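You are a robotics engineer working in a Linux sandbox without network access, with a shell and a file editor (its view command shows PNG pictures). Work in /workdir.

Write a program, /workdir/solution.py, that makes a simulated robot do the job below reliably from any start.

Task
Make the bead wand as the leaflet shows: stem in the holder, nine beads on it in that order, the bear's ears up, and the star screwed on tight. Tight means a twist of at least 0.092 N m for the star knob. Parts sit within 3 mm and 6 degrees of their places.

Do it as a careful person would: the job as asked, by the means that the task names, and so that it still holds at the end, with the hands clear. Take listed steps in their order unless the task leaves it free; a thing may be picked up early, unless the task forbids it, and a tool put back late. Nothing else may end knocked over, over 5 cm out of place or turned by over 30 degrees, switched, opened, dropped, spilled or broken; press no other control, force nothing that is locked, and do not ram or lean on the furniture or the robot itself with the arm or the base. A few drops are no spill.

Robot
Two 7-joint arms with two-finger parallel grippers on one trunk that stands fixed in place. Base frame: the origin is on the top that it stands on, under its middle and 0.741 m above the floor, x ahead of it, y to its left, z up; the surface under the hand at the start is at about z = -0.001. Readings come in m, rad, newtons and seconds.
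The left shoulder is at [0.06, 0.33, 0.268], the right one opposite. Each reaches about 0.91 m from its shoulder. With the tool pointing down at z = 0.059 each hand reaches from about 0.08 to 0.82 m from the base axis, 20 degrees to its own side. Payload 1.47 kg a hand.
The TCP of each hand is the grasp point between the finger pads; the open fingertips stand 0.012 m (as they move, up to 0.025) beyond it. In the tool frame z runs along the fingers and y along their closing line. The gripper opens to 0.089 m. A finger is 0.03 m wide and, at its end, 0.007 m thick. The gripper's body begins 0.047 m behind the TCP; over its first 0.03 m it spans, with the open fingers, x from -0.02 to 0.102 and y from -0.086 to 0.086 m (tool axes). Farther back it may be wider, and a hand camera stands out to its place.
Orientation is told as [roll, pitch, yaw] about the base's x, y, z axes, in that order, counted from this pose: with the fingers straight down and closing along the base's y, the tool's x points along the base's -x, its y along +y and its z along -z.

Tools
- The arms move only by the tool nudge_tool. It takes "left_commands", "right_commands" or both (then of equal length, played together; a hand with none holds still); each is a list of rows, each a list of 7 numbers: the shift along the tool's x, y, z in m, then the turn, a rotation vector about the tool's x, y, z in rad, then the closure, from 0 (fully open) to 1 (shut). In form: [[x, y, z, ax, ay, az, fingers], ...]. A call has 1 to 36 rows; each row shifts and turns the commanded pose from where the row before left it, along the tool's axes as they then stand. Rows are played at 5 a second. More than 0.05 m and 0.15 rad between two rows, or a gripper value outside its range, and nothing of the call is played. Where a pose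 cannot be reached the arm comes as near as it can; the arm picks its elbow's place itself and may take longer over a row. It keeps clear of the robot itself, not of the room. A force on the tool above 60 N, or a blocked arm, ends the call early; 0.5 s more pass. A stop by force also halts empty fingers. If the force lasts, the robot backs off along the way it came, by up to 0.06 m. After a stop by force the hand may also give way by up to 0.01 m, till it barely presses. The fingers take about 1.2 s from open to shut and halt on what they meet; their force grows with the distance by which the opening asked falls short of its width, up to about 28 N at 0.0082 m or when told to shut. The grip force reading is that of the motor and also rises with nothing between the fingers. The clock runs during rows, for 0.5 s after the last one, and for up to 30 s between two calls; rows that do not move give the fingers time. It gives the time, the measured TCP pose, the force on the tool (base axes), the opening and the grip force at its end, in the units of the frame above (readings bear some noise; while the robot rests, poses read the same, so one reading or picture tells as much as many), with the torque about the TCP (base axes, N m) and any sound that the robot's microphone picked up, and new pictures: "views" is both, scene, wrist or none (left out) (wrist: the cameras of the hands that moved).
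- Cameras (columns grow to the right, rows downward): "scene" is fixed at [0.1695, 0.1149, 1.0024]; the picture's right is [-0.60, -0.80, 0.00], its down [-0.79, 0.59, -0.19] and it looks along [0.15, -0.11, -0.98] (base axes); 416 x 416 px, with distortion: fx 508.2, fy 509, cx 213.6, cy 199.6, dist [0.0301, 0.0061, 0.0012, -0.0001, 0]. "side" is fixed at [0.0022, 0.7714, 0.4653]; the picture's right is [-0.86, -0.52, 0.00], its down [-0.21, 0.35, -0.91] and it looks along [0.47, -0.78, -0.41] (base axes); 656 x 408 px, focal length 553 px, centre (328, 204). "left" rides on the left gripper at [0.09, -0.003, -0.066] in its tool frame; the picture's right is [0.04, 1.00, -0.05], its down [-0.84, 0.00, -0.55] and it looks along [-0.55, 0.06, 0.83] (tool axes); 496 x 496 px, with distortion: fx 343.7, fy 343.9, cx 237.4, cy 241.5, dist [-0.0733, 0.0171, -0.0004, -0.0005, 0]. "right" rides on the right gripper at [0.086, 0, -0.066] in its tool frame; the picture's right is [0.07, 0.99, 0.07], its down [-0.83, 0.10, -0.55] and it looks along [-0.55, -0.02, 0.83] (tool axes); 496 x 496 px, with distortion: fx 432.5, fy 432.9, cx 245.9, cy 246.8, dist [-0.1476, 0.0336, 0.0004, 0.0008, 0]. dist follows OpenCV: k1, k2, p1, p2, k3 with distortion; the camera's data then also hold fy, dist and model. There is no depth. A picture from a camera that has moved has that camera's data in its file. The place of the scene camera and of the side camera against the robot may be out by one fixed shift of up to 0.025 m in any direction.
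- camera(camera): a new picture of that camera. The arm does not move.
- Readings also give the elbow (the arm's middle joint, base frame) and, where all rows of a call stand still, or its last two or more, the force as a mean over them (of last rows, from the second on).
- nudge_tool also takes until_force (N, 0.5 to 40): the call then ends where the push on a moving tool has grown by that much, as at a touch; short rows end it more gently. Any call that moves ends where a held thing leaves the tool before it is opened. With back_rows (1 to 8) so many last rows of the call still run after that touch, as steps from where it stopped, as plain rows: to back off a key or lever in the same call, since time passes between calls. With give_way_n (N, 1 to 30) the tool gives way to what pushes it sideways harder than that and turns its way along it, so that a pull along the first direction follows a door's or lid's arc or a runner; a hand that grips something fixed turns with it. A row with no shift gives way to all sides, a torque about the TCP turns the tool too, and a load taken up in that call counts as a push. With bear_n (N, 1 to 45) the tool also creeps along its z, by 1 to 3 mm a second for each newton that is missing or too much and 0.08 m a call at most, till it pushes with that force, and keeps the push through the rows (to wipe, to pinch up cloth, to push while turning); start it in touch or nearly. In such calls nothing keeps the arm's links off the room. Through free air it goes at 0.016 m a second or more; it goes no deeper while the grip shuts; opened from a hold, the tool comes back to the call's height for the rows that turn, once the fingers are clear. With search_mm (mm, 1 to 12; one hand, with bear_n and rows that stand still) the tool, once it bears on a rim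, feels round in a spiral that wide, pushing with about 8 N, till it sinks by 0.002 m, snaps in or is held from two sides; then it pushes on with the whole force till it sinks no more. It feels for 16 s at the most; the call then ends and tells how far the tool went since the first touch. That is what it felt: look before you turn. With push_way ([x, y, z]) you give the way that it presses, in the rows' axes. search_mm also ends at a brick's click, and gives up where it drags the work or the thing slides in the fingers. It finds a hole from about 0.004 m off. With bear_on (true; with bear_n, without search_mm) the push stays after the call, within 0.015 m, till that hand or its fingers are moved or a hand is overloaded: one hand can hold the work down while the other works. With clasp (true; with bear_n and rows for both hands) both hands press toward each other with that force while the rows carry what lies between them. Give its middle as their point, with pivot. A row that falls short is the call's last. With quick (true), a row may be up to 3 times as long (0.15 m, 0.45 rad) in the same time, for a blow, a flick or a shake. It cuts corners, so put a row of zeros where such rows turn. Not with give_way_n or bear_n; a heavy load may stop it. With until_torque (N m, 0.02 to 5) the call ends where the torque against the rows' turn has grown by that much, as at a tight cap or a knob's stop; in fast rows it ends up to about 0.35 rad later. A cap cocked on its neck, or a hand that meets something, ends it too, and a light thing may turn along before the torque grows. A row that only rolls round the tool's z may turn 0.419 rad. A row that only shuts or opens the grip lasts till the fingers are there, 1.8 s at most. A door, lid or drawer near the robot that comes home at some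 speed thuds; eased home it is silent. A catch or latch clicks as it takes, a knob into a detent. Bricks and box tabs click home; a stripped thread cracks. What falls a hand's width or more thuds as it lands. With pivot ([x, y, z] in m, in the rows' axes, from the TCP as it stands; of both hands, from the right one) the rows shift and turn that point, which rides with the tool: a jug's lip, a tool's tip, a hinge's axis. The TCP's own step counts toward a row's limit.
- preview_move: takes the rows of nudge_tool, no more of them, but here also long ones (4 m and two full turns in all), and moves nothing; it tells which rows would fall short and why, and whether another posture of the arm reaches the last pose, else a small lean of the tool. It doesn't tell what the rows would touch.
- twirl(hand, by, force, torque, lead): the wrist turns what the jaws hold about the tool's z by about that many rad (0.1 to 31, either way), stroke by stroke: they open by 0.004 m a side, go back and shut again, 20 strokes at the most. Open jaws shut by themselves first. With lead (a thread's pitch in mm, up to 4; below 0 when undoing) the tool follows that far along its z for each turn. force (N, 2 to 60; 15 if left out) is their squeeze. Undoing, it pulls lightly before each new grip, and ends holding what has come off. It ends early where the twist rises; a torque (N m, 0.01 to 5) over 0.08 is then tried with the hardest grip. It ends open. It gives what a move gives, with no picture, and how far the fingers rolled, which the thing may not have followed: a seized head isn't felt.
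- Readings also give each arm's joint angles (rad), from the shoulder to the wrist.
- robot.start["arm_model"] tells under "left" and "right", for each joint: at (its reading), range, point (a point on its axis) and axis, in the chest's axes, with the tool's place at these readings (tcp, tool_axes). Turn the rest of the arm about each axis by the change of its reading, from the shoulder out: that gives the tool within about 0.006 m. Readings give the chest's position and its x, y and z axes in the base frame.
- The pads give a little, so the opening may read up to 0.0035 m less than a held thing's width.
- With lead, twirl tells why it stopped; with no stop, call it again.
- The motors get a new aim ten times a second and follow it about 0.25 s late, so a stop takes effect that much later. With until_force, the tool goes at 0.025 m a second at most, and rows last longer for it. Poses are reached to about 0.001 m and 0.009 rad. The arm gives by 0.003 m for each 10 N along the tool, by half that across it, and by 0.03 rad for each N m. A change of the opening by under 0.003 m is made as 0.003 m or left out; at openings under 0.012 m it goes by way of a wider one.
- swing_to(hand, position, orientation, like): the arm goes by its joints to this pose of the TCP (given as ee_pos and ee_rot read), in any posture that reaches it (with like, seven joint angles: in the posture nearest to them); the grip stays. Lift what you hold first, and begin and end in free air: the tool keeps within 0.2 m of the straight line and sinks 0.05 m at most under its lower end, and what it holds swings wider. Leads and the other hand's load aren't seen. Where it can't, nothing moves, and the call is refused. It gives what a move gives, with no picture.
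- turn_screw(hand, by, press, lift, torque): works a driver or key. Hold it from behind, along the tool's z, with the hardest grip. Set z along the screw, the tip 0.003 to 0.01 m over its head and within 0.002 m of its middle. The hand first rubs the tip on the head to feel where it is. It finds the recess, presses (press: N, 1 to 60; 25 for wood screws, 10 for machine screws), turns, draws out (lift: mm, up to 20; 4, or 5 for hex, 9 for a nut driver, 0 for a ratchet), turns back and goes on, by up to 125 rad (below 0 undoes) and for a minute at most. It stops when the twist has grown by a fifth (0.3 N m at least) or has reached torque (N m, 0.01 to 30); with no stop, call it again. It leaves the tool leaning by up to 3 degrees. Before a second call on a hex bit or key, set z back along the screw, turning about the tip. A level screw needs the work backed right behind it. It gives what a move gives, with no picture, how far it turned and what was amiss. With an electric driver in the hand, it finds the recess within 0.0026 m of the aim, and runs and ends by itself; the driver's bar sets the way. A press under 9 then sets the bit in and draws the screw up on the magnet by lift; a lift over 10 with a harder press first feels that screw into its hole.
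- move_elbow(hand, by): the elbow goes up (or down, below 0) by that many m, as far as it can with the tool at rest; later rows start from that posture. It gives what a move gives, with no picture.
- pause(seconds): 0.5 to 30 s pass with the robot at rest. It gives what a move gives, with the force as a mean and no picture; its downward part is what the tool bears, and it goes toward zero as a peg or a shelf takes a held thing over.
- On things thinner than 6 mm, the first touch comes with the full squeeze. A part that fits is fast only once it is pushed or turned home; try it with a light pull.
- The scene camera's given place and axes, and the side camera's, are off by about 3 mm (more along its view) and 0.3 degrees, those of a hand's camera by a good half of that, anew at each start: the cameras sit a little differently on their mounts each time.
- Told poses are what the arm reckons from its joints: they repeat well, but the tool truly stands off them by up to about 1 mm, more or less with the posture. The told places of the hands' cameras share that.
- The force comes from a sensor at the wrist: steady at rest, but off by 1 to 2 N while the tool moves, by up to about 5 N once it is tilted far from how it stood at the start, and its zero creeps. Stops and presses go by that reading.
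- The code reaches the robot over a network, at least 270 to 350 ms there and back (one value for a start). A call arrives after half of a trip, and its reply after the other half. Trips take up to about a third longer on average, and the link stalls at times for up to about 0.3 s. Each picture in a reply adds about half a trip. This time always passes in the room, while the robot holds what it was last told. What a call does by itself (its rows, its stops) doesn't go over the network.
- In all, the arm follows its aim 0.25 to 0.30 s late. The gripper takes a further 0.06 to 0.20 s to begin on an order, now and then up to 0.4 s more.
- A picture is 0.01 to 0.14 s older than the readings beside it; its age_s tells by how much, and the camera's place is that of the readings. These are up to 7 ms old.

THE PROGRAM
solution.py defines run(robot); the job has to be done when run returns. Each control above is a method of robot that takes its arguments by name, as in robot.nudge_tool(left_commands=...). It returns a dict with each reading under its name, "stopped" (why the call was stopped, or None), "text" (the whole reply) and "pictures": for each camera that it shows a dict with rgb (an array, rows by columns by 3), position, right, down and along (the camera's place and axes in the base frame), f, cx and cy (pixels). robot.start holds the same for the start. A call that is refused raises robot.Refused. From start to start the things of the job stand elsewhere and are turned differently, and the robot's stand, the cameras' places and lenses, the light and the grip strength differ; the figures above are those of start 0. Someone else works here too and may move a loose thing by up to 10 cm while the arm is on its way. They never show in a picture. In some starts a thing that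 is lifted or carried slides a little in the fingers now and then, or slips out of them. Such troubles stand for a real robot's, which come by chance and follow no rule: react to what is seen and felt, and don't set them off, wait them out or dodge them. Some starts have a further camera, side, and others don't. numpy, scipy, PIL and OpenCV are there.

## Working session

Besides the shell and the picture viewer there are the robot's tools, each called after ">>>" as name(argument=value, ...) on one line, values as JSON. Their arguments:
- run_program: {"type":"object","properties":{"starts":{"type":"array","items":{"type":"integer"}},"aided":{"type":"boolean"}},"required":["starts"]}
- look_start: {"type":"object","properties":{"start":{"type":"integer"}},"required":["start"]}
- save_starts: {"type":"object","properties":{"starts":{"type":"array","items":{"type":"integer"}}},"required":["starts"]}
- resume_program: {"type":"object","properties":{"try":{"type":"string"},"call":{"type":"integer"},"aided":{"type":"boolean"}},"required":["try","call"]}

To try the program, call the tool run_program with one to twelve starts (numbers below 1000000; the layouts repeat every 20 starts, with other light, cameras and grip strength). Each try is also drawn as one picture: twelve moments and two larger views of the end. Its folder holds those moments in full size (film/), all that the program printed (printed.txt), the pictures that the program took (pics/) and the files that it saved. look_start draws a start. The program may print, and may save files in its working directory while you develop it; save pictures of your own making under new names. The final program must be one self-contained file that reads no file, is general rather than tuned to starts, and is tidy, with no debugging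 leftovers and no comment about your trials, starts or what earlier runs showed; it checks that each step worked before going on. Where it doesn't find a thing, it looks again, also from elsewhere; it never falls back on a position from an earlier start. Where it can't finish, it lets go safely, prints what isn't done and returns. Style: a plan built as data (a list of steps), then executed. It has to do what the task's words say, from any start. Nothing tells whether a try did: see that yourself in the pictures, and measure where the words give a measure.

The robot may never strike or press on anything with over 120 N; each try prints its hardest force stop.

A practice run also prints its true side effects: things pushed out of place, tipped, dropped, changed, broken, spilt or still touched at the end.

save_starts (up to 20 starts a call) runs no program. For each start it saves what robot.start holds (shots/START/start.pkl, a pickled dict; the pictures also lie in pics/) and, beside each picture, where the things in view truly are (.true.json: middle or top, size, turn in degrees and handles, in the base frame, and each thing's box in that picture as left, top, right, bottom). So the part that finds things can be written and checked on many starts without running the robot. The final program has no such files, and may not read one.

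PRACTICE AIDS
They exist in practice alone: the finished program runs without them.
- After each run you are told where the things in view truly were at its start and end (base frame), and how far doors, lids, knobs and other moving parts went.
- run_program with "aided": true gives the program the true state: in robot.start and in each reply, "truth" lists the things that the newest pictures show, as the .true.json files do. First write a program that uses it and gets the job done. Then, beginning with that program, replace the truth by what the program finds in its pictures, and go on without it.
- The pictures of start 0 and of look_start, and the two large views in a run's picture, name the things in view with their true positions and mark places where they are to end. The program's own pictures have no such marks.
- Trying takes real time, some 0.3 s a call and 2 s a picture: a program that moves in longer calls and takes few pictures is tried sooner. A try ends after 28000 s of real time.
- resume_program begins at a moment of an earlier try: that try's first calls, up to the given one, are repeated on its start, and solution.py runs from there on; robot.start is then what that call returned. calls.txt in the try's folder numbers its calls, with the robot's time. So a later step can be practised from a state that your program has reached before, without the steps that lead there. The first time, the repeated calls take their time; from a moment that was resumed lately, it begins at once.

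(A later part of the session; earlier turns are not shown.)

>>> run_program(starts=[200,1017,207,208,209,211,212,213,214,216])

```text
start 200: the program ran to its end; ended at 912 s after 474 calls; force stops 0; side effects: none; picture: runs/057_start200/film.png
truly, at the start (base frame, m): wand stem middle [0.48, 0.205, 0.016], turned -5.0 degrees; white ring bead middle [0.322, 0.332, 0.004], turned 7.0 degrees; purple round bead middle [0.332, 0.049, 0.006], turned -154.0 degrees; yellow cube bead middle [0.195, -0.117, 0.006], turned 55.0 degrees; pink round bead middle [0.349, 0.225, 0.006], turned 83.0 degrees; bear head bead middle [0.247, -0.003, 0.009], turned -62.0 degrees; green round bead middle [0.383, 0.135, 0.006], turned 154.0 degrees; blue cube bead middle [0.353, -0.028, 0.006], turned -56.0 degrees; pink round bead middle [0.48, -0.261, 0.006], turned 77.0 degrees; white ring bead middle [0.328, 0.15, 0.004], turned -42.0 degrees; star knob middle [0.43, -0.038, 0.005], turned 38.0 degrees; red cube bead middle [0.402, 0.246, 0.006], turned -98.0 degrees; orange round bead middle [0.258, -0.142, 0.006], turned -139.0 degrees; wand leaflet middle [0.629, 0.007, 0.134], turned -99.0 degrees; white lidded tub middle [0.741, 0.398, 0.031], turned -104.0 degrees; pink lidded tub middle [0.753, 0.491, 0.031], turned -118.0 degrees
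truly, at the end (base frame, m): wand stem middle [0.369, 0.048, 0.11], turned -100.0 degrees; white ring bead middle [0.369, 0.048, 0.201], turned -82.0 degrees; purple round bead middle [0.369, 0.048, 0.092], turned -134.0 degrees; pink round bead middle [0.369, 0.048, 0.122], turned 81.0 degrees; green round bead middle [0.368, 0.048, 0.158], turned 126.0 degrees; blue cube bead middle [0.368, 0.048, 0.173], turned -70.0 degrees; white ring bead middle [0.369, 0.048, 0.08], turned -64.0 degrees; star knob middle [0.369, 0.048, 0.227], turned -169.0 degrees; red cube bead middle [0.402, 0.246, 0.006], turned -98.0 degrees; orange round bead middle [0.258, -0.142, 0.006], turned -139.0 degrees
thread bead 1: the fingers didn't close on the white part
The star is tightened with 0.143 N m.
The bead wand is finished.

start 1017: the program ran to its end; ended at 868 s after 452 calls; force stops 0; side effects: none; picture: runs/057_start1017/film.png
truly, at the start (base frame, m): wand stem middle [0.377, 0.053, 0.014], turned -10.0 degrees; white ring bead middle [0.343, 0.184, 0.0], turned -159.0 degrees; purple round bead middle [0.148, -0.132, 0.003], turned 9.0 degrees; yellow cube bead middle [0.241, 0.04, 0.003], turned 168.0 degrees; pink round bead middle [0.286, 0.225, 0.003], turned -174.0 degrees; bear head bead middle [0.254, -0.006, 0.006], turned 97.0 degrees; green round bead middle [0.268, -0.323, 0.003], turned -175.0 degrees; blue cube bead middle [0.307, 0.016, 0.003], turned -13.0 degrees; pink round bead middle [0.181, -0.079, 0.003], turned -160.0 degrees; white ring bead middle [0.322, -0.207, 0.0], turned 121.0 degrees; star knob middle [0.209, -0.441, 0.001], turned 16.0 degrees; wand leaflet middle [0.525, -0.045, 0.124], turned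 -102.0 degrees; red cube bead middle [0.288, 0.099, 0.003], turned -117.0 degrees; white lidded tub middle [0.659, 0.23, 0.024], turned -101.0 degrees; orange round bead middle [0.135, -0.284, 0.003], turned -130.0 degrees; pink lidded tub middle [0.669, 0.323, 0.024], turned -96.0 degrees
truly, at the end (base frame, m): wand stem middle [0.257, -0.093, 0.115], turned -103.0 degrees; white ring bead middle [0.257, -0.094, 0.213], turned 175.0 degrees; purple round bead middle [0.257, -0.094, 0.096], turned 65.0 degrees; yellow cube bead middle [0.257, -0.093, 0.112], turned 156.0 degrees; pink round bead middle [0.257, -0.094, 0.199], turned 54.0 degrees; bear head bead middle [0.257, -0.094, 0.147], turned 96.0 degrees; green round bead middle [0.257, -0.094, 0.167], turned 137.0 degrees; blue cube bead middle [0.257, -0.094, 0.183], turned -70.0 degrees; pink round bead middle [0.258, -0.093, 0.128], turned 168.0 degrees; white ring bead middle [0.257, -0.093, 0.082], turned 108.0 degrees; star knob middle [0.257, -0.093, 0.242], turned 17.0 degrees; orange round bead middle [0.135, -0.284, 0.003], turned -130.0 degrees
The star is tightened with 0.140 N m.
The bead wand is finished.

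start 207: the program ran to its end; ended at 806 s after 439 calls; force stops 0; side effects: none; picture: runs/057_start207/film.png
truly, at the start (base frame, m): wand stem middle [0.407, 0.165, 0.017], turned 59.0 degrees; white ring bead middle [0.247, 0.226, 0.003], turned -120.0 degrees; purple round bead middle [0.463, 0.089, 0.006], turned -170.0 degrees; yellow cube bead middle [0.401, -0.073, 0.006], turned -138.0 degrees; pink round bead middle [0.465, -0.104, 0.006], turned -141.0 degrees; bear head bead middle [0.336, -0.292, 0.009], turned 160.0 degrees; green round bead middle [0.342, -0.142, 0.006], turned -178.0 degrees; blue cube bead middle [0.396, -0.009, 0.006], turned 124.0 degrees; pink round bead middle [0.276, -0.077, 0.006], turned -78.0 degrees; white ring bead middle [0.302, 0.07, 0.003], turned -152.0 degrees; star knob middle [0.339, -0.232, 0.005], turned 69.0 degrees; wand leaflet middle [0.602, 0.016, 0.124], turned -84.0 degrees; red cube bead middle [0.311, 0.174, 0.006], turned -49.0 degrees; orange round bead middle [0.282, -0.226, 0.006], turned -47.0 degrees; yellow lidded tub middle [0.706, -0.436, 0.029], turned -94.0 degrees
truly, at the end (base frame, m): wand stem middle [0.34, -0.012, 0.12], turned -86.0 degrees; white ring bead middle [0.341, -0.012, 0.219], turned -76.0 degrees; purple round bead middle [0.341, -0.012, 0.1], turned -171.0 degrees; yellow cube bead middle [0.341, -0.012, 0.116], turned -137.0 degrees; pink round bead middle [0.341, -0.012, 0.205], turned -103.0 degrees; bear head bead middle [0.34, -0.012, 0.152], turned 159.0 degrees; green round bead middle [0.341, -0.012, 0.172], turned 177.0 degrees; blue cube bead middle [0.34, -0.012, 0.188], turned 129.0 degrees; pink round bead middle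 [0.34, -0.012, 0.133], turned -84.0 degrees; white ring bead middle [0.341, -0.012, 0.086], turned -170.0 degrees; star knob middle [0.34, -0.012, 0.248], turned -48.0 degrees; orange round bead middle [0.282, -0.226, 0.006], turned -47.0 degrees; red cube bead middle [0.311, 0.174, 0.006], turned -49.0 degrees
The star is tightened with 0.129 N m.
The bead wand is finished.

start 208: the program ran to its end; ended at 897 s after 440 calls; force stops 0; side effects: none; picture: runs/057_start208/film.png
truly, at the start (base frame, m): wand stem middle [0.296, 0.195, 0.014], turned 5.0 degrees; white ring bead middle [0.078, -0.096, 0.001], turned 72.0 degrees; purple round bead middle [0.331, -0.239, 0.003], turned 14.0 degrees; yellow cube bead middle [0.213, 0.129, 0.003], turned -112.0 degrees; pink round bead middle [0.101, -0.005, 0.003], turned 120.0 degrees; bear head bead middle [0.355, 0.307, 0.006], turned -60.0 degrees; green round bead middle [0.152, 0.063, 0.003], turned -91.0 degrees; blue cube bead middle [0.219, 0.175, 0.003], turned 85.0 degrees; pink round bead middle [0.048, 0.107, 0.003], turned -56.0 degrees; white ring bead middle [0.313, -0.042, 0.001], turned 0.0 degrees; star knob middle [0.24, -0.055, 0.002], turned 50.0 degrees; wand leaflet middle [0.482, -0.001, 0.127], turned -84.0 degrees; red cube bead middle [0.194, 0.23, 0.003], turned -71.0 degrees; white lidded tub middle [0.501, 0.452, 0.023], turned -67.0 degrees; orange round bead middle [0.174, -0.182, 0.003], turned -55.0 degrees; yellow lidded tub middle [0.572, -0.402, 0.023], turned -132.0 degrees
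truly, at the end (base frame, m): wand stem middle [0.226, 0.019, 0.118], turned -86.0 degrees; white ring bead middle [0.226, 0.02, 0.217], turned 68.0 degrees; purple round bead middle [0.227, 0.019, 0.098], turned 54.0 degrees; yellow cube bead middle [0.227, 0.019, 0.114], turned -93.0 degrees; pink round bead middle [0.226, 0.02, 0.131], turned 93.0 degrees; bear head bead middle [0.226, 0.019, 0.15], turned 117.0 degrees; green round bead middle [0.226, 0.02, 0.17], turned -114.0 degrees; blue cube bead middle [0.226, 0.019, 0.187], turned 109.0 degrees; pink round bead middle [0.226, 0.02, 0.203], turned -81.0 degrees; white ring bead middle [0.227, 0.019, 0.084], turned 24.0 degrees; star knob middle [0.226, 0.019, 0.246], turned 177.0 degrees; red cube bead middle [0.194, 0.23, 0.003], turned -71.0 degrees; orange round bead middle [0.174, -0.182, 0.003], turned -55.0 degrees
The star is tightened with 0.145 N m.
The bead wand is finished.

start 209: the program ran to its end; ended at 990 s after 485 calls; force stops 0; side effects: none; picture: runs/057_start209/film.png
truly, at the start (base frame, m): wand stem middle [0.356, 0.246, 0.009], turned 6.0 degrees; white ring bead middle [0.314, -0.276, -0.004], turned -100.0 degrees; purple round bead middle [0.216, -0.178, -0.001], turned 82.0 degrees; yellow cube bead middle [0.418, 0.068, -0.001], turned -130.0 degrees; pink round bead middle [0.409, 0.389, -0.001], turned -156.0 degrees; bear head bead middle [0.166, -0.002, 0.001], turned 96.0 degrees; green round bead middle [0.322, -0.156, -0.001], turned -97.0 degrees; blue cube bead middle [0.403, 0.186, -0.001], turned -88.0 degrees; pink round bead middle [0.207, 0.036, -0.001], turned -88.0 degrees; white ring bead middle [0.169, 0.097, -0.004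], turned -168.0 degrees; star knob middle [0.214, -0.026, -0.003], turned -123.0 degrees; wand leaflet middle [0.546, 0.136, 0.132], turned -90.0 degrees; red cube bead middle [0.247, 0.276, -0.001], turned -31.0 degrees; orange round bead middle [0.2, -0.122, -0.001], turned -63.0 degrees; white lidded tub middle [0.58, 0.484, 0.02], turned -100.0 degrees
truly, at the end (base frame, m): wand stem middle [0.273, 0.074, 0.104], turned -90.0 degrees; white ring bead middle [0.273, 0.075, 0.195], turned -150.0 degrees; purple round bead middle [0.273, 0.074, 0.085], turned 81.0 degrees; yellow cube bead middle [0.273, 0.074, 0.101], turned -116.0 degrees; pink round bead middle [0.273, 0.074, 0.182], turned 132.0 degrees; bear head bead middle [0.273, 0.074, 0.134], turned 116.0 degrees; green round bead middle [0.273, 0.073, 0.151], turned -147.0 degrees; blue cube bead middle [0.273, 0.074, 0.167], turned -51.0 degrees; pink round bead middle [0.273, 0.074, 0.116], turned -90.0 degrees; white ring bead middle [0.273, 0.073, 0.073], turned 119.0 degrees; star knob middle [0.273, 0.074, 0.221], turned 57.0 degrees; red cube bead middle [0.247, 0.276, -0.001], turned -31.0 degrees
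The star is tightened with 0.141 N m.
The bead wand is finished.

start 211: the program ran to its end; ended at 951 s after 487 calls; force stops 0; side effects: none; picture: runs/057_start211/film.png
truly, at the start (base frame, m): wand stem middle [0.409, 0.266, 0.016], turned 4.0 degrees; white ring bead middle [0.114, -0.123, 0.004], turned 57.0 degrees; purple round bead middle [0.276, 0.037, 0.006], turned -105.0 degrees; yellow cube bead middle [0.366, -0.015, 0.006], turned 93.0 degrees; pink round bead middle [0.225, -0.258, 0.006], turned -133.0 degrees; bear head bead middle [0.247, 0.111, 0.009], turned -114.0 degrees; green round bead middle [0.378, 0.059, 0.006], turned 1.0 degrees; blue cube bead middle [0.385, 0.122, 0.006], turned 29.0 degrees; pink round bead middle [0.129, 0.16, 0.006], turned 173.0 degrees; white ring bead middle [0.257, -0.047, 0.004], turned 95.0 degrees; star knob middle [0.423, -0.169, 0.005], turned -53.0 degrees; wand leaflet middle [0.592, 0.133, 0.13], turned -89.0 degrees; orange round bead middle [0.266, -0.101, 0.006], turned -44.0 degrees; red cube bead middle [0.316, 0.305, 0.006], turned -26.0 degrees; yellow lidded tub middle [0.656, -0.37, 0.026], turned -115.0 degrees; white lidded tub middle [0.628, 0.509, 0.026], turned -94.0 degrees
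truly, at the end (base frame, m): wand stem middle [0.331, 0.092, 0.113], turned 92.0 degrees; white ring bead middle [0.331, 0.092, 0.205], turned 68.0 degrees; purple round bead middle [0.331, 0.092, 0.094], turned -90.0 degrees; yellow cube bead middle [0.331, 0.093, 0.109], turned 131.0 degrees; pink round bead middle [0.331, 0.093, 0.192], turned -164.0 degrees; bear head bead middle [0.331, 0.092, 0.143], turned 172.0 degrees; green round bead middle [0.331, 0.093, 0.161], turned 16.0 degrees; blue cube bead middle [0.331, 0.093, 0.176], turned 17.0 degrees; pink round bead middle [0.331, 0.092, 0.125], turned 110.0 degrees; white ring bead middle [0.331, 0.093, 0.081], turned 109.0 degrees; star knob middle [0.331, 0.092, 0.232], turned 121.0 degrees; red cube bead middle [0.316, 0.305, 0.006], turned -26.0 degrees
thread bead 4: the pink part has shifted in the fingers
The star is tightened with 0.142 N m.
The bead wand is finished.

start 212: the program ran to its end; ended at 938 s after 461 calls; force stops 0; side effects: none; picture: runs/057_start212/film.png
truly, at the start (base frame, m): wand stem middle [0.367, 0.102, 0.014], turned 17.0 degrees; white ring bead middle [0.399, -0.481, 0.0], turned -127.0 degrees; purple round bead middle [0.198, -0.258, 0.003], turned -167.0 degrees; yellow cube bead middle [0.25, -0.151, 0.003], turned -138.0 degrees; pink round bead middle [0.243, -0.002, 0.003], turned -78.0 degrees; bear head bead middle [0.323, -0.185, 0.006], turned 78.0 degrees; green round bead middle [0.207, -0.14, 0.003], turned -97.0 degrees; blue cube bead middle [0.422, -0.145, 0.003], turned -131.0 degrees; pink round bead middle [0.223, 0.064, 0.003], turned 29.0 degrees; white ring bead middle [0.372, -0.19, 0.0], turned 64.0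 degrees; star knob middle [0.268, 0.26, 0.002], turned -47.0 degrees; wand leaflet middle [0.543, 0.004, 0.132], turned -73.0 degrees; red cube bead middle [0.261, 0.112, 0.003], turned -14.0 degrees; white lidded tub middle [0.536, 0.383, 0.026], turned -74.0 degrees; orange round bead middle [0.306, -0.295, 0.003], turned -36.0 degrees; pink lidded tub middle [0.504, 0.477, 0.026], turned -99.0 degrees
truly, at the end (base frame, m): wand stem middle [0.324, -0.082, 0.116], turned -74.0 degrees; white ring bead middle [0.324, -0.082, 0.214], turned -53.0 degrees; purple round bead middle [0.324, -0.082, 0.096], turned 142.0 degrees; yellow cube bead middle [0.324, -0.082, 0.113], turned -155.0 degrees; pink round bead middle [0.324, -0.082, 0.129], turned -53.0 degrees; bear head bead middle [0.325, -0.082, 0.148], turned 87.0 degrees; green round bead middle [0.324, -0.082, 0.167], turned -100.0 degrees; blue cube bead middle [0.324, -0.082, 0.184], turned -67.0 degrees; pink round bead middle [0.324, -0.082, 0.2], turned 66.0 degrees; white ring bead middle [0.324, -0.081, 0.082], turned 90.0 degrees; star knob middle [0.324, -0.082, 0.243], turned -106.0 degrees; orange round bead middle [0.306, -0.295, 0.003], turned -36.0 degrees
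The star is tightened with 0.143 N m.
The bead wand is finished.

start 213: the program ran to its end; ended at 954 s after 487 calls; force stops 0; side effects: none; picture: runs/057_start213/film.png
truly, at the start (base frame, m): wand stem middle [0.468, 0.169, 0.011], turned -12.0 degrees; white ring bead middle [0.362, -0.016, -0.002], turned 138.0 degrees; purple round bead middle [0.288, -0.012, 0.0], turned 60.0 degrees; yellow cube bead middle [0.299, 0.219, 0.0], turned 31.0 degrees; pink round bead middle [0.586, 0.29, 0.0], turned 99.0 degrees; bear head bead middle [0.149, -0.093, 0.003], turned 48.0 degrees; green round bead middle [0.298, -0.114, 0.0], turned 117.0 degrees; blue cube bead middle [0.208, 0.212, 0.0], turned 51.0 degrees; pink round bead middle [0.037, -0.172, 0.0], turned 53.0 degrees; white ring bead middle [0.491, 0.355, -0.002], turned 68.0 degrees; star knob middle [0.369, -0.287, -0.001], turned 38.0 degrees; red cube bead middle [0.388, 0.215, 0.0], turned -98.0 degrees; wand leaflet middle [0.584, -0.013, 0.125], turned -98.0 degrees; orange round bead middle [0.217, -0.156, 0.0], turned -98.0 degrees; yellow lidded tub middle [0.533, -0.489, 0.022], turned -52.0 degrees; white lidded tub middle [0.756, 0.345, 0.022], turned -110.0 degrees
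truly, at the end (base frame, m): wand stem middle [0.343, 0.023, 0.106], turned -103.0 degrees; white ring bead middle [0.343, 0.023, 0.075], turned 147.0 degrees; purple round bead middle [0.344, 0.023, 0.088], turned 92.0 degrees; yellow cube bead middle [0.343, 0.023, 0.103], turned 47.0 degrees; pink round bead middle [0.343, 0.023, 0.118], turned 32.0 degrees; bear head bead middle [0.344, 0.024, 0.137], turned -12.0 degrees; green round bead middle [0.343, 0.023, 0.155], turned 93.0 degrees; blue cube bead middle [0.343, 0.024, 0.17], turned -20.0 degrees; pink round bead middle [0.343, 0.024, 0.185], turned 76.0 degrees; white ring bead middle [0.343, 0.023, 0.198], turned 6.0 degrees; star knob middle [0.343, 0.023, 0.225], turned -144.0 degrees; red cube bead middle [0.388, 0.215, 0.0], turned -98.0 degrees; orange round bead middle [0.217, -0.156, 0.0], turned -98.0 degrees
thread bead 2: stopped in row 3 (left hand): the held thing left the tool; the commanded pose is now the measured one
The star is tightened with 0.141 N m.
The bead wand is finished.

start 214: the program ran to its end; ended at 849 s after 439 calls; force stops 0; side effects: none; picture: runs/057_start214/film.png
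truly, at the start (base frame, m): wand stem middle [0.323, 0.266, 0.019], turned 11.0 degrees; white ring bead middle [0.321, 0.065, 0.005], turned -45.0 degrees; purple round bead middle [0.153, 0.113, 0.008], turned -39.0 degrees; yellow cube bead middle [0.164, 0.042, 0.008], turned -91.0 degrees; pink round bead middle [0.363, 0.027, 0.008], turned 144.0 degrees; bear head bead middle [0.181, 0.205, 0.011], turned 37.0 degrees; green round bead middle [0.415, -0.091, 0.008], turned -56.0 degrees; blue cube bead middle [0.288, 0.211, 0.008], turned -163.0 degrees; pink round bead middle [0.201, -0.03, 0.008], turned -56.0 degrees; white ring bead middle [0.253, -0.243, 0.005], turned 54.0 degrees; star knob middle [0.325, -0.241, 0.007], turned 37.0 degrees; wand leaflet middle [0.527, 0.13, 0.134], turned -80.0 degrees; orange round bead middle [0.237, -0.124, 0.008], turned -37.0 degrees; red cube bead middle [0.227, 0.292, 0.008], turned -41.0 degrees; yellow lidded tub middle [0.651, -0.327, 0.031], turned -99.0 degrees
truly, at the end (base frame, m): wand stem middle [0.267, 0.086, 0.123], turned 100.0 degrees; white ring bead middle [0.268, 0.086, 0.088], turned -40.0 degrees; purple round bead middle [0.267, 0.086, 0.102], turned -105.0 degrees; yellow cube bead middle [0.268, 0.086, 0.119], turned -67.0 degrees; pink round bead middle [0.268, 0.086, 0.136], turned 165.0 degrees; bear head bead middle [0.268, 0.086, 0.155], turned 41.0 degrees; green round bead middle [0.267, 0.086, 0.175], turned 4.0 degrees; blue cube bead middle [0.268, 0.086, 0.191], turned 157.0 degrees; pink round bead middle [0.267, 0.086, 0.208], turned -81.0 degrees; white ring bead middle [0.268, 0.086, 0.222], turned 8.0 degrees; star knob middle [0.267, 0.086, 0.251], turned 137.0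 degrees; red cube bead middle [0.227, 0.292, 0.008], turned -41.0 degrees
The star is tightened with 0.141 N m.
The bead wand is finished.

start 216: the program ran to its end; ended at 934 s after 470 calls; force stops 0; side effects: none; picture: runs/057_start216/film.png
truly, at the start (base frame, m): wand stem middle [0.415, 0.049, 0.016], turned -5.0 degrees; white ring bead middle [0.388, -0.179, 0.004], turned 73.0 degrees; purple round bead middle [0.163, -0.18, 0.006], turned -81.0 degrees; yellow cube bead middle [0.251, 0.247, 0.006], turned -32.0 degrees; pink round bead middle [0.277, 0.191, 0.006], turned 52.0 degrees; bear head bead middle [0.231, -0.185, 0.009], turned -44.0 degrees; green round bead middle [0.186, -0.251, 0.006], turned -34.0 degrees; blue cube bead middle [0.398, 0.204, 0.006], turned 140.0 degrees; pink round bead middle [0.29, -0.197, 0.006], turned 32.0 degrees; white ring bead middle [0.274, -0.01, 0.004], turned 2.0 degrees; star knob middle [0.36, -0.221, 0.005], turned -170.0 degrees; wand leaflet middle [0.573, -0.113, 0.125], turned -99.0 degrees; red cube bead middle [0.32, 0.101, 0.006], turned -90.0 degrees; orange round bead middle [0.212, -0.313, 0.006], turned -89.0 degrees; yellow lidded tub middle [0.556, -0.599, 0.029], turned -70.0 degrees; white lidded tub middle [0.672, 0.254, 0.029], turned -78.0 degrees
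truly, at the end (base frame, m): wand stem middle [0.31, -0.11, 0.113], turned -97.0 degrees; white ring bead middle [0.31, -0.109, 0.081], turned 64.0 degrees; purple round bead middle [0.31, -0.11, 0.094], turned -50.0 degrees; yellow cube bead middle [0.311, -0.11, 0.11], turned -158.0 degrees; pink round bead middle [0.31, -0.111, 0.193], turned 72.0 degrees; bear head bead middle [0.31, -0.11, 0.144], turned -75.0 degrees; green round bead middle [0.31, -0.11, 0.162], turned -62.0 degrees; blue cube bead middle [0.31, -0.11, 0.178], turned 134.0 degrees; pink round bead middle [0.31, -0.11, 0.126], turned 31.0 degrees; white ring bead middle [0.31, -0.11, 0.206], turned -4.0 degrees; star knob middle [0.31, -0.11, 0.233], turned -100.0 degrees; orange round bead middle [0.212, -0.313, 0.006], turned -89.0 degrees
thread bead 2: the purple part is no longer where it was
The star is tightened with 0.143 N m.
The bead wand is finished.
```

```bash
cd /workdir/dev; python vf.py '057*'; cp /workdir/out/s.png /workdir/out/ears057.png
```

```text
(no output)
```

View /workdir/out/ears057.png

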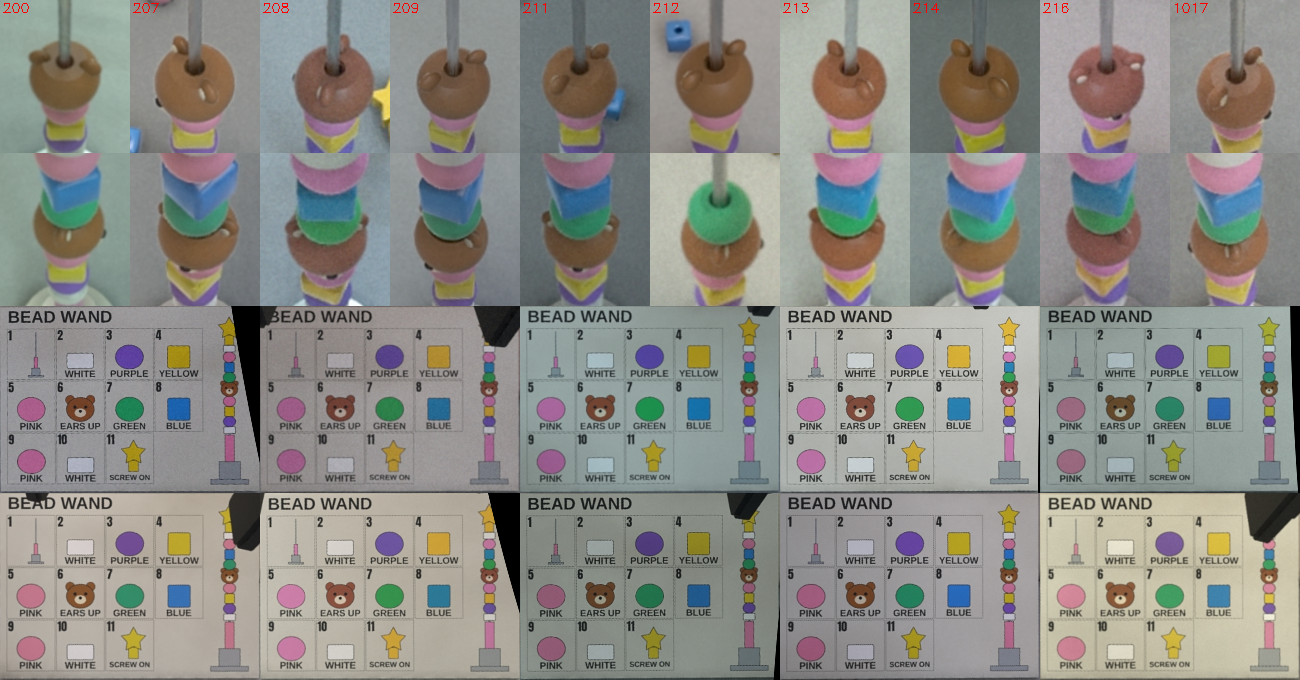

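>>> run_program(starts=[215,217,218,219,220,221,222,223,224,225])

```text
start 215: the program ran to its end; ended at 872 s after 459 calls; force stops 0; side effects: none; picture: runs/058_start215/film.png
truly, at the start (base frame, m): wand stem middle [0.4, 0.153, 0.011], turned 15.0 degrees; white ring bead middle [0.473, -0.033, -0.002], turned -137.0 degrees; purple round bead middle [0.405, -0.129, 0.0], turned -149.0 degrees; yellow cube bead middle [0.517, -0.285, 0.0], turned 160.0 degrees; pink round bead middle [0.195, 0.216, 0.0], turned 68.0 degrees; bear head bead middle [0.14, 0.154, 0.003], turned 104.0 degrees; green round bead middle [0.277, 0.039, 0.0], turned 58.0 degrees; blue cube bead middle [0.325, 0.114, 0.0], turned -58.0 degrees; pink round bead middle [0.319, 0.059, 0.0], turned -2.0 degrees; white ring bead middle [0.403, -0.239, -0.002], turned 51.0 degrees; star knob middle [0.43, -0.296, -0.001], turned 172.0 degrees; wand leaflet middle [0.592, 0.068, 0.122], turned -75.0 degrees; orange round bead middle [0.337, -0.25, 0.0], turned -40.0 degrees; red cube bead middle [0.312, 0.163, 0.0], turned -129.0 degrees; white lidded tub middle [0.569, 0.444, 0.023], turned -79.0 degrees
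truly, at the end (base frame, m): wand stem middle [0.356, -0.031, 0.114], turned -78.0 degrees; white ring bead middle [0.356, -0.03, 0.08], turned -138.0 degrees; purple round bead middle [0.355, -0.031, 0.094], turned -153.0 degrees; yellow cube bead middle [0.356, -0.031, 0.11], turned 157.0 degrees; pink round bead middle [0.355, -0.031, 0.199], turned 66.0 degrees; bear head bead middle [0.355, -0.031, 0.146], turned 88.0 degrees; green round bead middle [0.356, -0.031, 0.166], turned 5.0 degrees; blue cube bead middle [0.356, -0.031, 0.182], turned -116.0 degrees; pink round bead middle [0.356, -0.031, 0.127], turned -54.0 degrees; white ring bead middle [0.355, -0.031, 0.212], turned 68.0 degrees; star knob middle [0.356, -0.031, 0.241], turned 133.0 degrees; orange round bead middle [0.337, -0.25, 0.0], turned -40.0 degrees; red cube bead middle [0.312, 0.163, 0.0], turned -129.0 degrees
thread bead 1: the fingers didn't close on the white part
The star is tightened with 0.147 N m.
The bead wand is finished.

start 217: the program ran to its end; ended at 924 s after 466 calls; force stops 0; side effects: none; picture: runs/058_start217/film.png
truly, at the start (base frame, m): wand stem middle [0.377, 0.053, 0.014], turned -10.0 degrees; white ring bead middle [0.343, 0.184, 0.0], turned -159.0 degrees; purple round bead middle [0.148, -0.132, 0.003], turned 9.0 degrees; yellow cube bead middle [0.241, 0.04, 0.003], turned 168.0 degrees; pink round bead middle [0.286, 0.225, 0.003], turned -174.0 degrees; bear head bead middle [0.254, -0.006, 0.006], turned 97.0 degrees; green round bead middle [0.268, -0.323, 0.003], turned -175.0 degrees; blue cube bead middle [0.307, 0.016, 0.003], turned -13.0 degrees; pink round bead middle [0.181, -0.079, 0.003],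 turned -160.0 degrees; white ring bead middle [0.322, -0.207, 0.0], turned 121.0 degrees; star knob middle [0.209, -0.441, 0.001], turned 16.0 degrees; wand leaflet middle [0.525, -0.045, 0.124], turned -102.0 degrees; yellow lidded tub middle [0.451, -0.614, 0.024], turned -112.0 degrees; red cube bead middle [0.288, 0.099, 0.003], turned -117.0 degrees; orange round bead middle [0.135, -0.284, 0.003], turned -130.0 degrees
truly, at the end (base frame, m): wand stem middle [0.257, -0.093, 0.115], turned -103.0 degrees; white ring bead middle [0.257, -0.093, 0.213], turned 172.0 degrees; purple round bead middle [0.258, -0.093, 0.096], turned -26.0 degrees; yellow cube bead middle [0.257, -0.092, 0.112], turned 155.0 degrees; pink round bead middle [0.257, -0.093, 0.199], turned 43.0 degrees; bear head bead middle [0.257, -0.093, 0.147], turned 91.0 degrees; green round bead middle [0.257, -0.093, 0.167], turned -141.0 degrees; blue cube bead middle [0.257, -0.093, 0.183], turned -51.0 degrees; pink round bead middle [0.257, -0.093, 0.128], turned -121.0 degrees; white ring bead middle [0.257, -0.092, 0.082], turned 94.0 degrees; star knob middle [0.257, -0.093, 0.242], turned -17.0 degrees; orange round bead middle [0.135, -0.284, 0.003], turned -130.0 degrees
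thread bead 2: the purple part is no longer where it was
The star is tightened with 0.128 N m.
The bead wand is finished.

start 218: the program ran to its end; ended at 945 s after 459 calls; force stops 0; side effects: none; picture: runs/058_start218/film.png
truly, at the start (base frame, m): wand stem middle [0.371, 0.039, 0.01], turned -9.0 degrees; white ring bead middle [0.28, -0.229, -0.003], turned 161.0 degrees; purple round bead middle [0.146, -0.102, -0.001], turned 75.0 degrees; yellow cube bead middle [0.161, -0.388, -0.001], turned -34.0 degrees; pink round bead middle [0.171, -0.189, -0.001], turned -125.0 degrees; bear head bead middle [0.085, -0.159, 0.002], turned 7.0 degrees; green round bead middle [0.312, 0.03, -0.001], turned 24.0 degrees; blue cube bead middle [0.209, 0.237, -0.001], turned -51.0 degrees; pink round bead middle [0.374, 0.222, -0.001], turned 79.0 degrees; white ring bead middle [0.316, -0.147, -0.003], turned -167.0 degrees; star knob middle [0.315, -0.094, -0.002], turned -152.0 degrees; wand leaflet middle [0.512, -0.096, 0.13], turned -98.0 degrees; red cube bead middle [0.287, 0.077, -0.001], turned -75.0 degrees; white lidded tub middle [0.639, 0.233, 0.022], turned -100.0 degrees; pink lidded tub middle [0.659, 0.329, 0.022], turned -114.0 degrees; orange round bead middle [0.142, -0.307, -0.001], turned -149.0 degrees
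truly, at the end (base frame, m): wand stem middle [0.257, -0.111, 0.115], turned -99.0 degrees; white ring bead middle [0.257, -0.111, 0.215], turned -179.0 degrees; purple round bead middle [0.257, -0.112, 0.094], turned 52.0 degrees; yellow cube bead middle [0.257, -0.112, 0.111], turned -73.0 degrees; pink round bead middle [0.257, -0.111, 0.128], turned -102.0 degrees; bear head bead middle [0.257, -0.112, 0.148], turned 6.0 degrees; green round bead middle [0.257, -0.111, 0.167], turned -46.0 degrees; blue cube bead middle [0.258, -0.112, 0.184], turned -22.0 degrees; pink round bead middle [0.257, -0.111, 0.201], turned 150.0 degrees; white ring bead middle [0.257, -0.111, 0.08], turned -139.0 degrees; star knob middle [0.257, -0.111, 0.244], turned 90.0 degrees; orange round bead middle [0.142, -0.307, -0.001], turned -149.0 degrees
start the star on its thread: no free way to the star part
The star is tightened with 0.150 N m.
The bead wand is finished.

start 219: the program ran to its end; ended at 826 s after 430 calls; force stops 0; side effects: none; picture: runs/058_start219/film.png
truly, at the start (base frame, m): wand stem middle [0.443, 0.199, 0.018], turned -1.0 degrees; white ring bead middle [0.219, -0.175, 0.005], turned -118.0 degrees; purple round bead middle [0.386, 0.0, 0.007], turned 169.0 degrees; yellow cube bead middle [0.346, -0.201, 0.007], turned 158.0 degrees; pink round bead middle [0.429, -0.129, 0.007], turned -39.0 degrees; bear head bead middle [0.228, 0.087, 0.01], turned 82.0 degrees; green round bead middle [0.302, 0.304, 0.007], turned -163.0 degrees; blue cube bead middle [0.363, 0.068, 0.007], turned 157.0 degrees; pink round bead middle [0.274, -0.084, 0.007], turned -172.0 degrees; white ring bead middle [0.307, 0.028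, 0.005], turned 111.0 degrees; star knob middle [0.363, -0.072, 0.006], turned 59.0 degrees; wand leaflet middle [0.619, 0.026, 0.123], turned -91.0 degrees; red cube bead middle [0.342, 0.23, 0.007], turned -52.0 degrees; orange round bead middle [0.283, -0.159, 0.007], turned -53.0 degrees
truly, at the end (base frame, m): wand stem middle [0.355, 0.03, 0.116], turned 88.0 degrees; white ring bead middle [0.355, 0.031, 0.21], turned -152.0 degrees; purple round bead middle [0.355, 0.031, 0.097], turned 165.0 degrees; yellow cube bead middle [0.355, 0.03, 0.112], turned 131.0 degrees; pink round bead middle [0.355, 0.03, 0.196], turned 6.0 degrees; bear head bead middle [0.355, 0.031, 0.147], turned 103.0 degrees; green round bead middle [0.355, 0.03, 0.165], turned 96.0 degrees; blue cube bead middle [0.356, 0.031, 0.181], turned 150.0 degrees; pink round bead middle [0.356, 0.031, 0.128], turned 169.0 degrees; white ring bead middle [0.356, 0.03, 0.084], turned 84.0 degrees; star knob middle [0.355, 0.03, 0.237], turned -37.0 degrees; red cube bead middle [0.342, 0.23, 0.007], turned -52.0 degrees; orange round bead middle [0.283, -0.159, 0.007], turned -53.0 degrees
The star is tightened with 0.140 N m.
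The bead wand is finished.

start 220: the program ran to its end; ended at 925 s after 469 calls; force stops 0; side effects: none; picture: runs/058_start220/film.png
truly, at the start (base frame, m): wand stem middle [0.48, 0.205, 0.016], turned -5.0 degrees; white ring bead middle [0.322, 0.332, 0.004], turned 7.0 degrees; purple round bead middle [0.332, 0.049, 0.006], turned -154.0 degrees; yellow cube bead middle [0.195, -0.117, 0.006], turned 55.0 degrees; pink round bead middle [0.349, 0.225, 0.006], turned 83.0 degrees; bear head bead middle [0.247, -0.003, 0.009], turned -62.0 degrees; green round bead middle [0.383, 0.135, 0.006], turned 154.0 degrees; blue cube bead middle [0.353, -0.028, 0.006], turned -56.0 degrees; pink round bead middle [0.48, -0.261, 0.006], turned 77.0 degrees; white ring bead middle [0.328, 0.15, 0.004], turned -42.0 degrees; star knob middle [0.43, -0.038, 0.005], turned 38.0 degrees; wand leaflet middle [0.629, 0.007, 0.134], turned -99.0 degrees; orange round bead middle [0.258, -0.142, 0.006], turned -139.0 degrees; red cube bead middle [0.402, 0.246, 0.006], turned -98.0 degrees; yellow lidded tub middle [0.595, -0.457, 0.031], turned -106.0 degrees
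truly, at the end (base frame, m): wand stem middle [0.369, 0.049, 0.11], turned 80.0 degrees; white ring bead middle [0.368, 0.049, 0.201], turned -85.0 degrees; purple round bead middle [0.368, 0.049, 0.092], turned -180.0 degrees; yellow cube bead middle [0.369, 0.049, 0.107], turned 89.0 degrees; pink round bead middle [0.369, 0.049, 0.122], turned 48.0 degrees; bear head bead middle [0.369, 0.048, 0.14], turned -31.0 degrees; green round bead middle [0.369, 0.048, 0.158], turned 143.0 degrees; blue cube bead middle [0.369, 0.049, 0.173], turned -70.0 degrees; pink round bead middle [0.369, 0.049, 0.188], turned 101.0 degrees; white ring bead middle [0.369, 0.048, 0.08], turned -55.0 degrees; star knob middle [0.369, 0.049, 0.227], turned -168.0 degrees; red cube bead middle [0.402, 0.246, 0.006], turned -98.0 degrees; orange round bead middle [0.258, -0.142, 0.006], turned -139.0 degrees
The star is tightened with 0.147 N m.
The bead wand is finished.

start 221: the program ran to its end; ended at 959 s after 479 calls; force stops 0; side effects: none; picture: runs/058_start221/film.png
truly, at the start (base frame, m): wand stem middle [0.39, -0.011, 0.007], turned 3.0 degrees; white ring bead middle [0.423, -0.224, -0.005], turned 52.0 degrees; purple round bead middle [0.116, -0.567, -0.002], turned 116.0 degrees; yellow cube bead middle [0.273, -0.233, -0.002], turned -10.0 degrees; pink round bead middle [0.265, -0.27, -0.002], turned 116.0 degrees; bear head bead middle [0.387, -0.159, 0.0], turned -53.0 degrees; green round bead middle [0.377, -0.479, -0.002], turned 47.0 degrees; blue cube bead middle [0.283, -0.041, -0.002], turned -65.0 degrees; pink round bead middle [0.288, 0.066, -0.002], turned -116.0 degrees; white ring bead middle [0.188, -0.181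, -0.005], turned -174.0 degrees; star knob middle [0.26, -0.47, -0.004], turned 21.0 degrees; wand leaflet middle [0.575, -0.176, 0.129], turned -88.0 degrees; red cube bead middle [0.301, 0.004, -0.002], turned -109.0 degrees; white lidded tub middle [0.615, 0.238, 0.022], turned -82.0 degrees; orange round bead middle [0.249, -0.397, -0.002], turned -158.0 degrees; yellow lidded tub middle [0.637, -0.633, 0.022], turned -52.0 degrees
truly, at the end (base frame, m): wand stem middle [0.311, -0.186, 0.1], turned -90.0 degrees; white ring bead middle [0.311, -0.186, 0.07], turned 52.0 degrees; purple round bead middle [0.312, -0.186, 0.082], turned -126.0 degrees; yellow cube bead middle [0.312, -0.186, 0.097], turned 21.0 degrees; pink round bead middle [0.312, -0.187, 0.112], turned 111.0 degrees; bear head bead middle [0.311, -0.186, 0.129], turned -31.0 degrees; green round bead middle [0.311, -0.187, 0.147], turned 112.0 degrees; blue cube bead middle [0.311, -0.187, 0.161], turned -48.0 degrees; pink round bead middle [0.311, -0.186, 0.176], turned -92.0 degrees; white ring bead middle [0.312, -0.187, 0.189], turned 169.0 degrees; star knob middle [0.311, -0.186, 0.215], turned 149.0 degrees; orange round bead middle [0.249, -0.397, -0.002], turned -158.0 degrees
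The star is tightened with 0.140 N m.
The bead wand is finished.

start 222: the program ran to its end; ended at 915 s after 446 calls; force stops 0; side effects: none; picture: runs/058_start222/film.png
truly, at the start (base frame, m): wand stem middle [0.351, 0.206, 0.011], turned 17.0 degrees; white ring bead middle [0.102, 0.243, -0.002], turned -10.0 degrees; purple round bead middle [0.381, -0.093, 0.001], turned 127.0 degrees; yellow cube bead middle [0.299, 0.134, 0.001], turned -156.0 degrees; pink round bead middle [0.402, 0.011, 0.001], turned -20.0 degrees; bear head bead middle [0.416, -0.105, 0.003], turned 44.0 degrees; green round bead middle [0.347, -0.041, 0.001], turned 121.0 degrees; blue cube bead middle [0.173, 0.198, 0.001], turned -3.0 degrees; pink round bead middle [0.246, 0.089, 0.001], turned 119.0 degrees; white ring bead middle [0.297, -0.296, -0.002], turned 103.0 degrees; star knob middle [0.533, -0.225, -0.001], turned 105.0 degrees; wand leaflet middle [0.567, 0.083, 0.126], turned -76.0 degrees; red cube bead middle [0.26, 0.201, 0.001], turned -77.0 degrees; orange round bead middle [0.297, -0.2, 0.001], turned -137.0 degrees; yellow lidded tub middle [0.731, -0.368, 0.022], turned -89.0 degrees; white lidded tub middle [0.505, 0.491, 0.022], turned -117.0 degrees
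truly, at the end (base frame, m): wand stem middle [0.312, 0.018, 0.104], turned 103.0 degrees; white ring bead middle [0.311, 0.018, 0.073], turned 10.0 degrees; purple round bead middle [0.312, 0.018, 0.086], turned 149.0 degrees; yellow cube bead middle [0.312, 0.018, 0.1], turned -159.0 degrees; pink round bead middle [0.312, 0.018, 0.115], turned -54.0 degrees; bear head bead middle [0.311, 0.018, 0.133], turned -6.0 degrees; green round bead middle [0.312, 0.018, 0.15], turned 118.0 degrees; blue cube bead middle [0.312, 0.018, 0.165], turned -1.0 degrees; pink round bead middle [0.312, 0.018, 0.18], turned 114.0 degrees; white ring bead middle [0.311, 0.018, 0.193], turned -162.0 degrees; star knob middle [0.312, 0.018, 0.219], turned 68.0 degrees; red cube bead middle [0.26, 0.201, 0.001], turned -77.0 degrees; orange round bead middle [0.297, -0.2, 0.001], turned -137.0 degrees
The star is tightened with 0.146 N m.
The bead wand is finished.

start 223: the program ran to its end; ended at 630 s after 302 calls; force stops 0; side effects: none; picture: runs/058_start223/film.png
truly, at the start (base frame, m): wand stem middle [0.392, 0.171, 0.012], turned 3.0 degrees; white ring bead middle [0.259, 0.012, -0.002], turned -144.0 degrees; purple round bead middle [0.297, -0.112, 0.001], turned 134.0 degrees; yellow cube bead middle [0.29, -0.275, 0.001], turned 9.0 degrees; pink round bead middle [0.247, 0.084, 0.001], turned 6.0 degrees; bear head bead middle [0.379, 0.338, 0.004], turned -79.0 degrees; green round bead middle [0.37, 0.006, 0.001], turned -143.0 degrees; blue cube bead middle [0.209, 0.342, 0.001], turned 37.0 degrees; pink round bead middle [0.428, 0.037, 0.001], turned -151.0 degrees; white ring bead middle [0.309, -0.352, -0.002], turned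 -73.0 degrees; star knob middle [0.353, -0.317, -0.001], turned -95.0 degrees; wand leaflet middle [0.568, 0.026, 0.119], turned -89.0 degrees; red cube bead middle [0.296, 0.192, 0.001], turned -89.0 degrees; orange round bead middle [0.257, -0.2, 0.001], turned -104.0 degrees; white lidded tub middle [0.617, 0.421, 0.022], turned -78.0 degrees; pink lidded tub middle [0.602, 0.507, 0.022], turned -78.0 degrees
truly, at the end (base frame, m): wand stem middle [0.313, -0.001, 0.116], turned -88.0 degrees; white ring bead middle [0.314, -0.001, 0.081], turned -152.0 degrees; purple round bead middle [0.314, -0.001, 0.095], turned 118.0 degrees; yellow cube bead middle [0.313, -0.001, 0.112], turned -41.0 degrees; pink round bead middle [0.314, -0.001, 0.129], turned 31.0 degrees; bear head bead middle [0.314, -0.001, 0.148], turned -105.0 degrees; green round bead middle [0.313, -0.001, 0.168], turned -147.0 degrees; blue cube bead middle [0.143, 0.299, 0.001], turned 28.0 degrees; pink round bead middle [0.428, 0.037, 0.001], turned -151.0 degrees; white ring bead middle [0.309, -0.352, -0.002], turned -73.0 degrees; star knob middle [0.353, -0.317, -0.001], turned -95.0 degrees; orange round bead middle [0.257, -0.2, 0.001], turned -104.0 degrees; red cube bead middle [0.296, 0.192, 0.001], turned -89.0 degrees
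thread bead 7: the fingers didn't close on the blue part
thread bead 7: no free way to the blue part
thread bead 7: no free way to the blue part
thread bead 7: no free way to the blue part
thread bead 7: no free way to the blue part
thread bead 7: no free way to the blue part
thread bead 7: no free way to the blue part
thread bead 7: no free way to the blue part
thread bead 7: no free way to the blue part
thread bead 7: no free way to the blue part
thread bead 7: no free way to the blue part
thread bead 7: no free way to the blue part
Not done: thread bead 7; thread bead 8; thread bead 9; start the star on its thread; screw the star tight; take the hands away

start 224: the program ran to its end; ended at 895 s after 441 calls; force stops 0; side effects: none; picture: runs/058_start224/film.png
truly, at the start (base frame, m): wand stem middle [0.376, 0.181, 0.012], turned 14.0 degrees; white ring bead middle [0.213, 0.032, -0.002], turned -131.0 degrees; purple round bead middle [0.324, -0.094, 0.001], turned 95.0 degrees; yellow cube bead middle [0.27, 0.229, 0.001], turned 22.0 degrees; pink round bead middle [0.39, 0.022, 0.001], turned 66.0 degrees; bear head bead middle [0.173, -0.07, 0.004], turned -92.0 degrees; green round bead middle [0.266, -0.017, 0.001], turned -162.0 degrees; blue cube bead middle [0.409, -0.205, 0.001], turned -120.0 degrees; pink round bead middle [0.308, 0.217, 0.001], turned 24.0 degrees; white ring bead middle [0.368, -0.085, -0.002], turned -12.0 degrees; star knob middle [0.414, -0.276, 0.0], turned -75.0 degrees; orange round bead middle [0.312, -0.216, 0.001], turned -128.0 degrees; wand leaflet middle [0.59, 0.058, 0.125], turned -78.0 degrees; red cube bead middle [0.275, 0.181, 0.001], turned -34.0 degrees; white lidded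 tub middle [0.551, 0.465, 0.024], turned -93.0 degrees; yellow lidded tub middle [0.723, -0.386, 0.024], turned -126.0 degrees
truly, at the end (base frame, m): wand stem middle [0.329, -0.001, 0.119], turned -77.0 degrees; white ring bead middle [0.329, -0.001, 0.222], turned -114.0 degrees; purple round bead middle [0.329, -0.001, 0.099], turned 64.0 degrees; yellow cube bead middle [0.328, -0.001, 0.116], turned 45.0 degrees; pink round bead middle [0.329, -0.001, 0.133], turned 38.0 degrees; bear head bead middle [0.329, -0.002, 0.153], turned -90.0 degrees; green round bead middle [0.329, -0.001, 0.173], turned 150.0 degrees; blue cube bead middle [0.329, -0.001, 0.19], turned -158.0 degrees; pink round bead middle [0.329, -0.001, 0.208], turned -41.0 degrees; white ring bead middle [0.329, -0.001, 0.084], turned -17.0 degrees; star knob middle [0.329, -0.001, 0.252], turned 35.0 degrees; orange round bead middle [0.312, -0.216, 0.001], turned -128.0 degrees; red cube bead middle [0.275, 0.181, 0.001], turned -34.0 degrees
The star is tightened with 0.140 N m.
The bead wand is finished.

start 225: the program ran to its end; ended at 861 s after 442 calls; force stops 0; side effects: none; picture: runs/058_start225/film.png
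truly, at the start (base frame, m): wand stem middle [0.395, 0.19, 0.01], turned 1.0 degrees; white ring bead middle [0.237, -0.076, -0.002], turned -81.0 degrees; purple round bead middle [0.246, 0.065, 0.0], turned -63.0 degrees; yellow cube bead middle [0.055, -0.132, 0.0], turned 102.0 degrees; pink round bead middle [0.432, 0.079, 0.0], turned 150.0 degrees; bear head bead middle [0.44, 0.178, 0.003], turned -77.0 degrees; green round bead middle [0.278, 0.193, 0.0], turned -89.0 degrees; blue cube bead middle [0.157, -0.012, 0.0], turned -118.0 degrees; pink round bead middle [0.398, -0.283, 0.0], turned 35.0 degrees; white ring bead middle [0.215, -0.356, -0.002], turned -81.0 degrees; star knob middle [0.357, -0.17, -0.001], turned -153.0 degrees; wand leaflet middle [0.55, 0.026, 0.116], turned -94.0 degrees; red cube bead middle [0.311, 0.224, 0.0], turned -135.0 degrees; orange round bead middle [0.216, -0.171, 0.0], turned -139.0 degrees; white lidded tub middle [0.643, 0.415, 0.022], turned -92.0 degrees
truly, at the end (base frame, m): wand stem middle [0.3, 0.025, 0.105], turned -94.0 degrees; white ring bead middle [0.3, 0.025, 0.074], turned -77.0 degrees; purple round bead middle [0.3, 0.025, 0.086], turned -71.0 degrees; yellow cube bead middle [0.3, 0.025, 0.101], turned 112.0 degrees; pink round bead middle [0.3, 0.025, 0.117], turned 25.0 degrees; bear head bead middle [0.3, 0.025, 0.134], turned -98.0 degrees; green round bead middle [0.3, 0.025, 0.152], turned -142.0 degrees; blue cube bead middle [0.3, 0.025, 0.167], turned -113.0 degrees; pink round bead middle [0.3, 0.025, 0.182], turned -57.0 degrees; white ring bead middle [0.3, 0.025, 0.195], turned -125.0 degrees; star knob middle [0.3, 0.025, 0.222], turned -97.0 degrees; red cube bead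 middle [0.311, 0.224, 0.0], turned -135.0 degrees; orange round bead middle [0.216, -0.171, 0.0], turned -139.0 degrees
The star is tightened with 0.154 N m.
The bead wand is finished.
```

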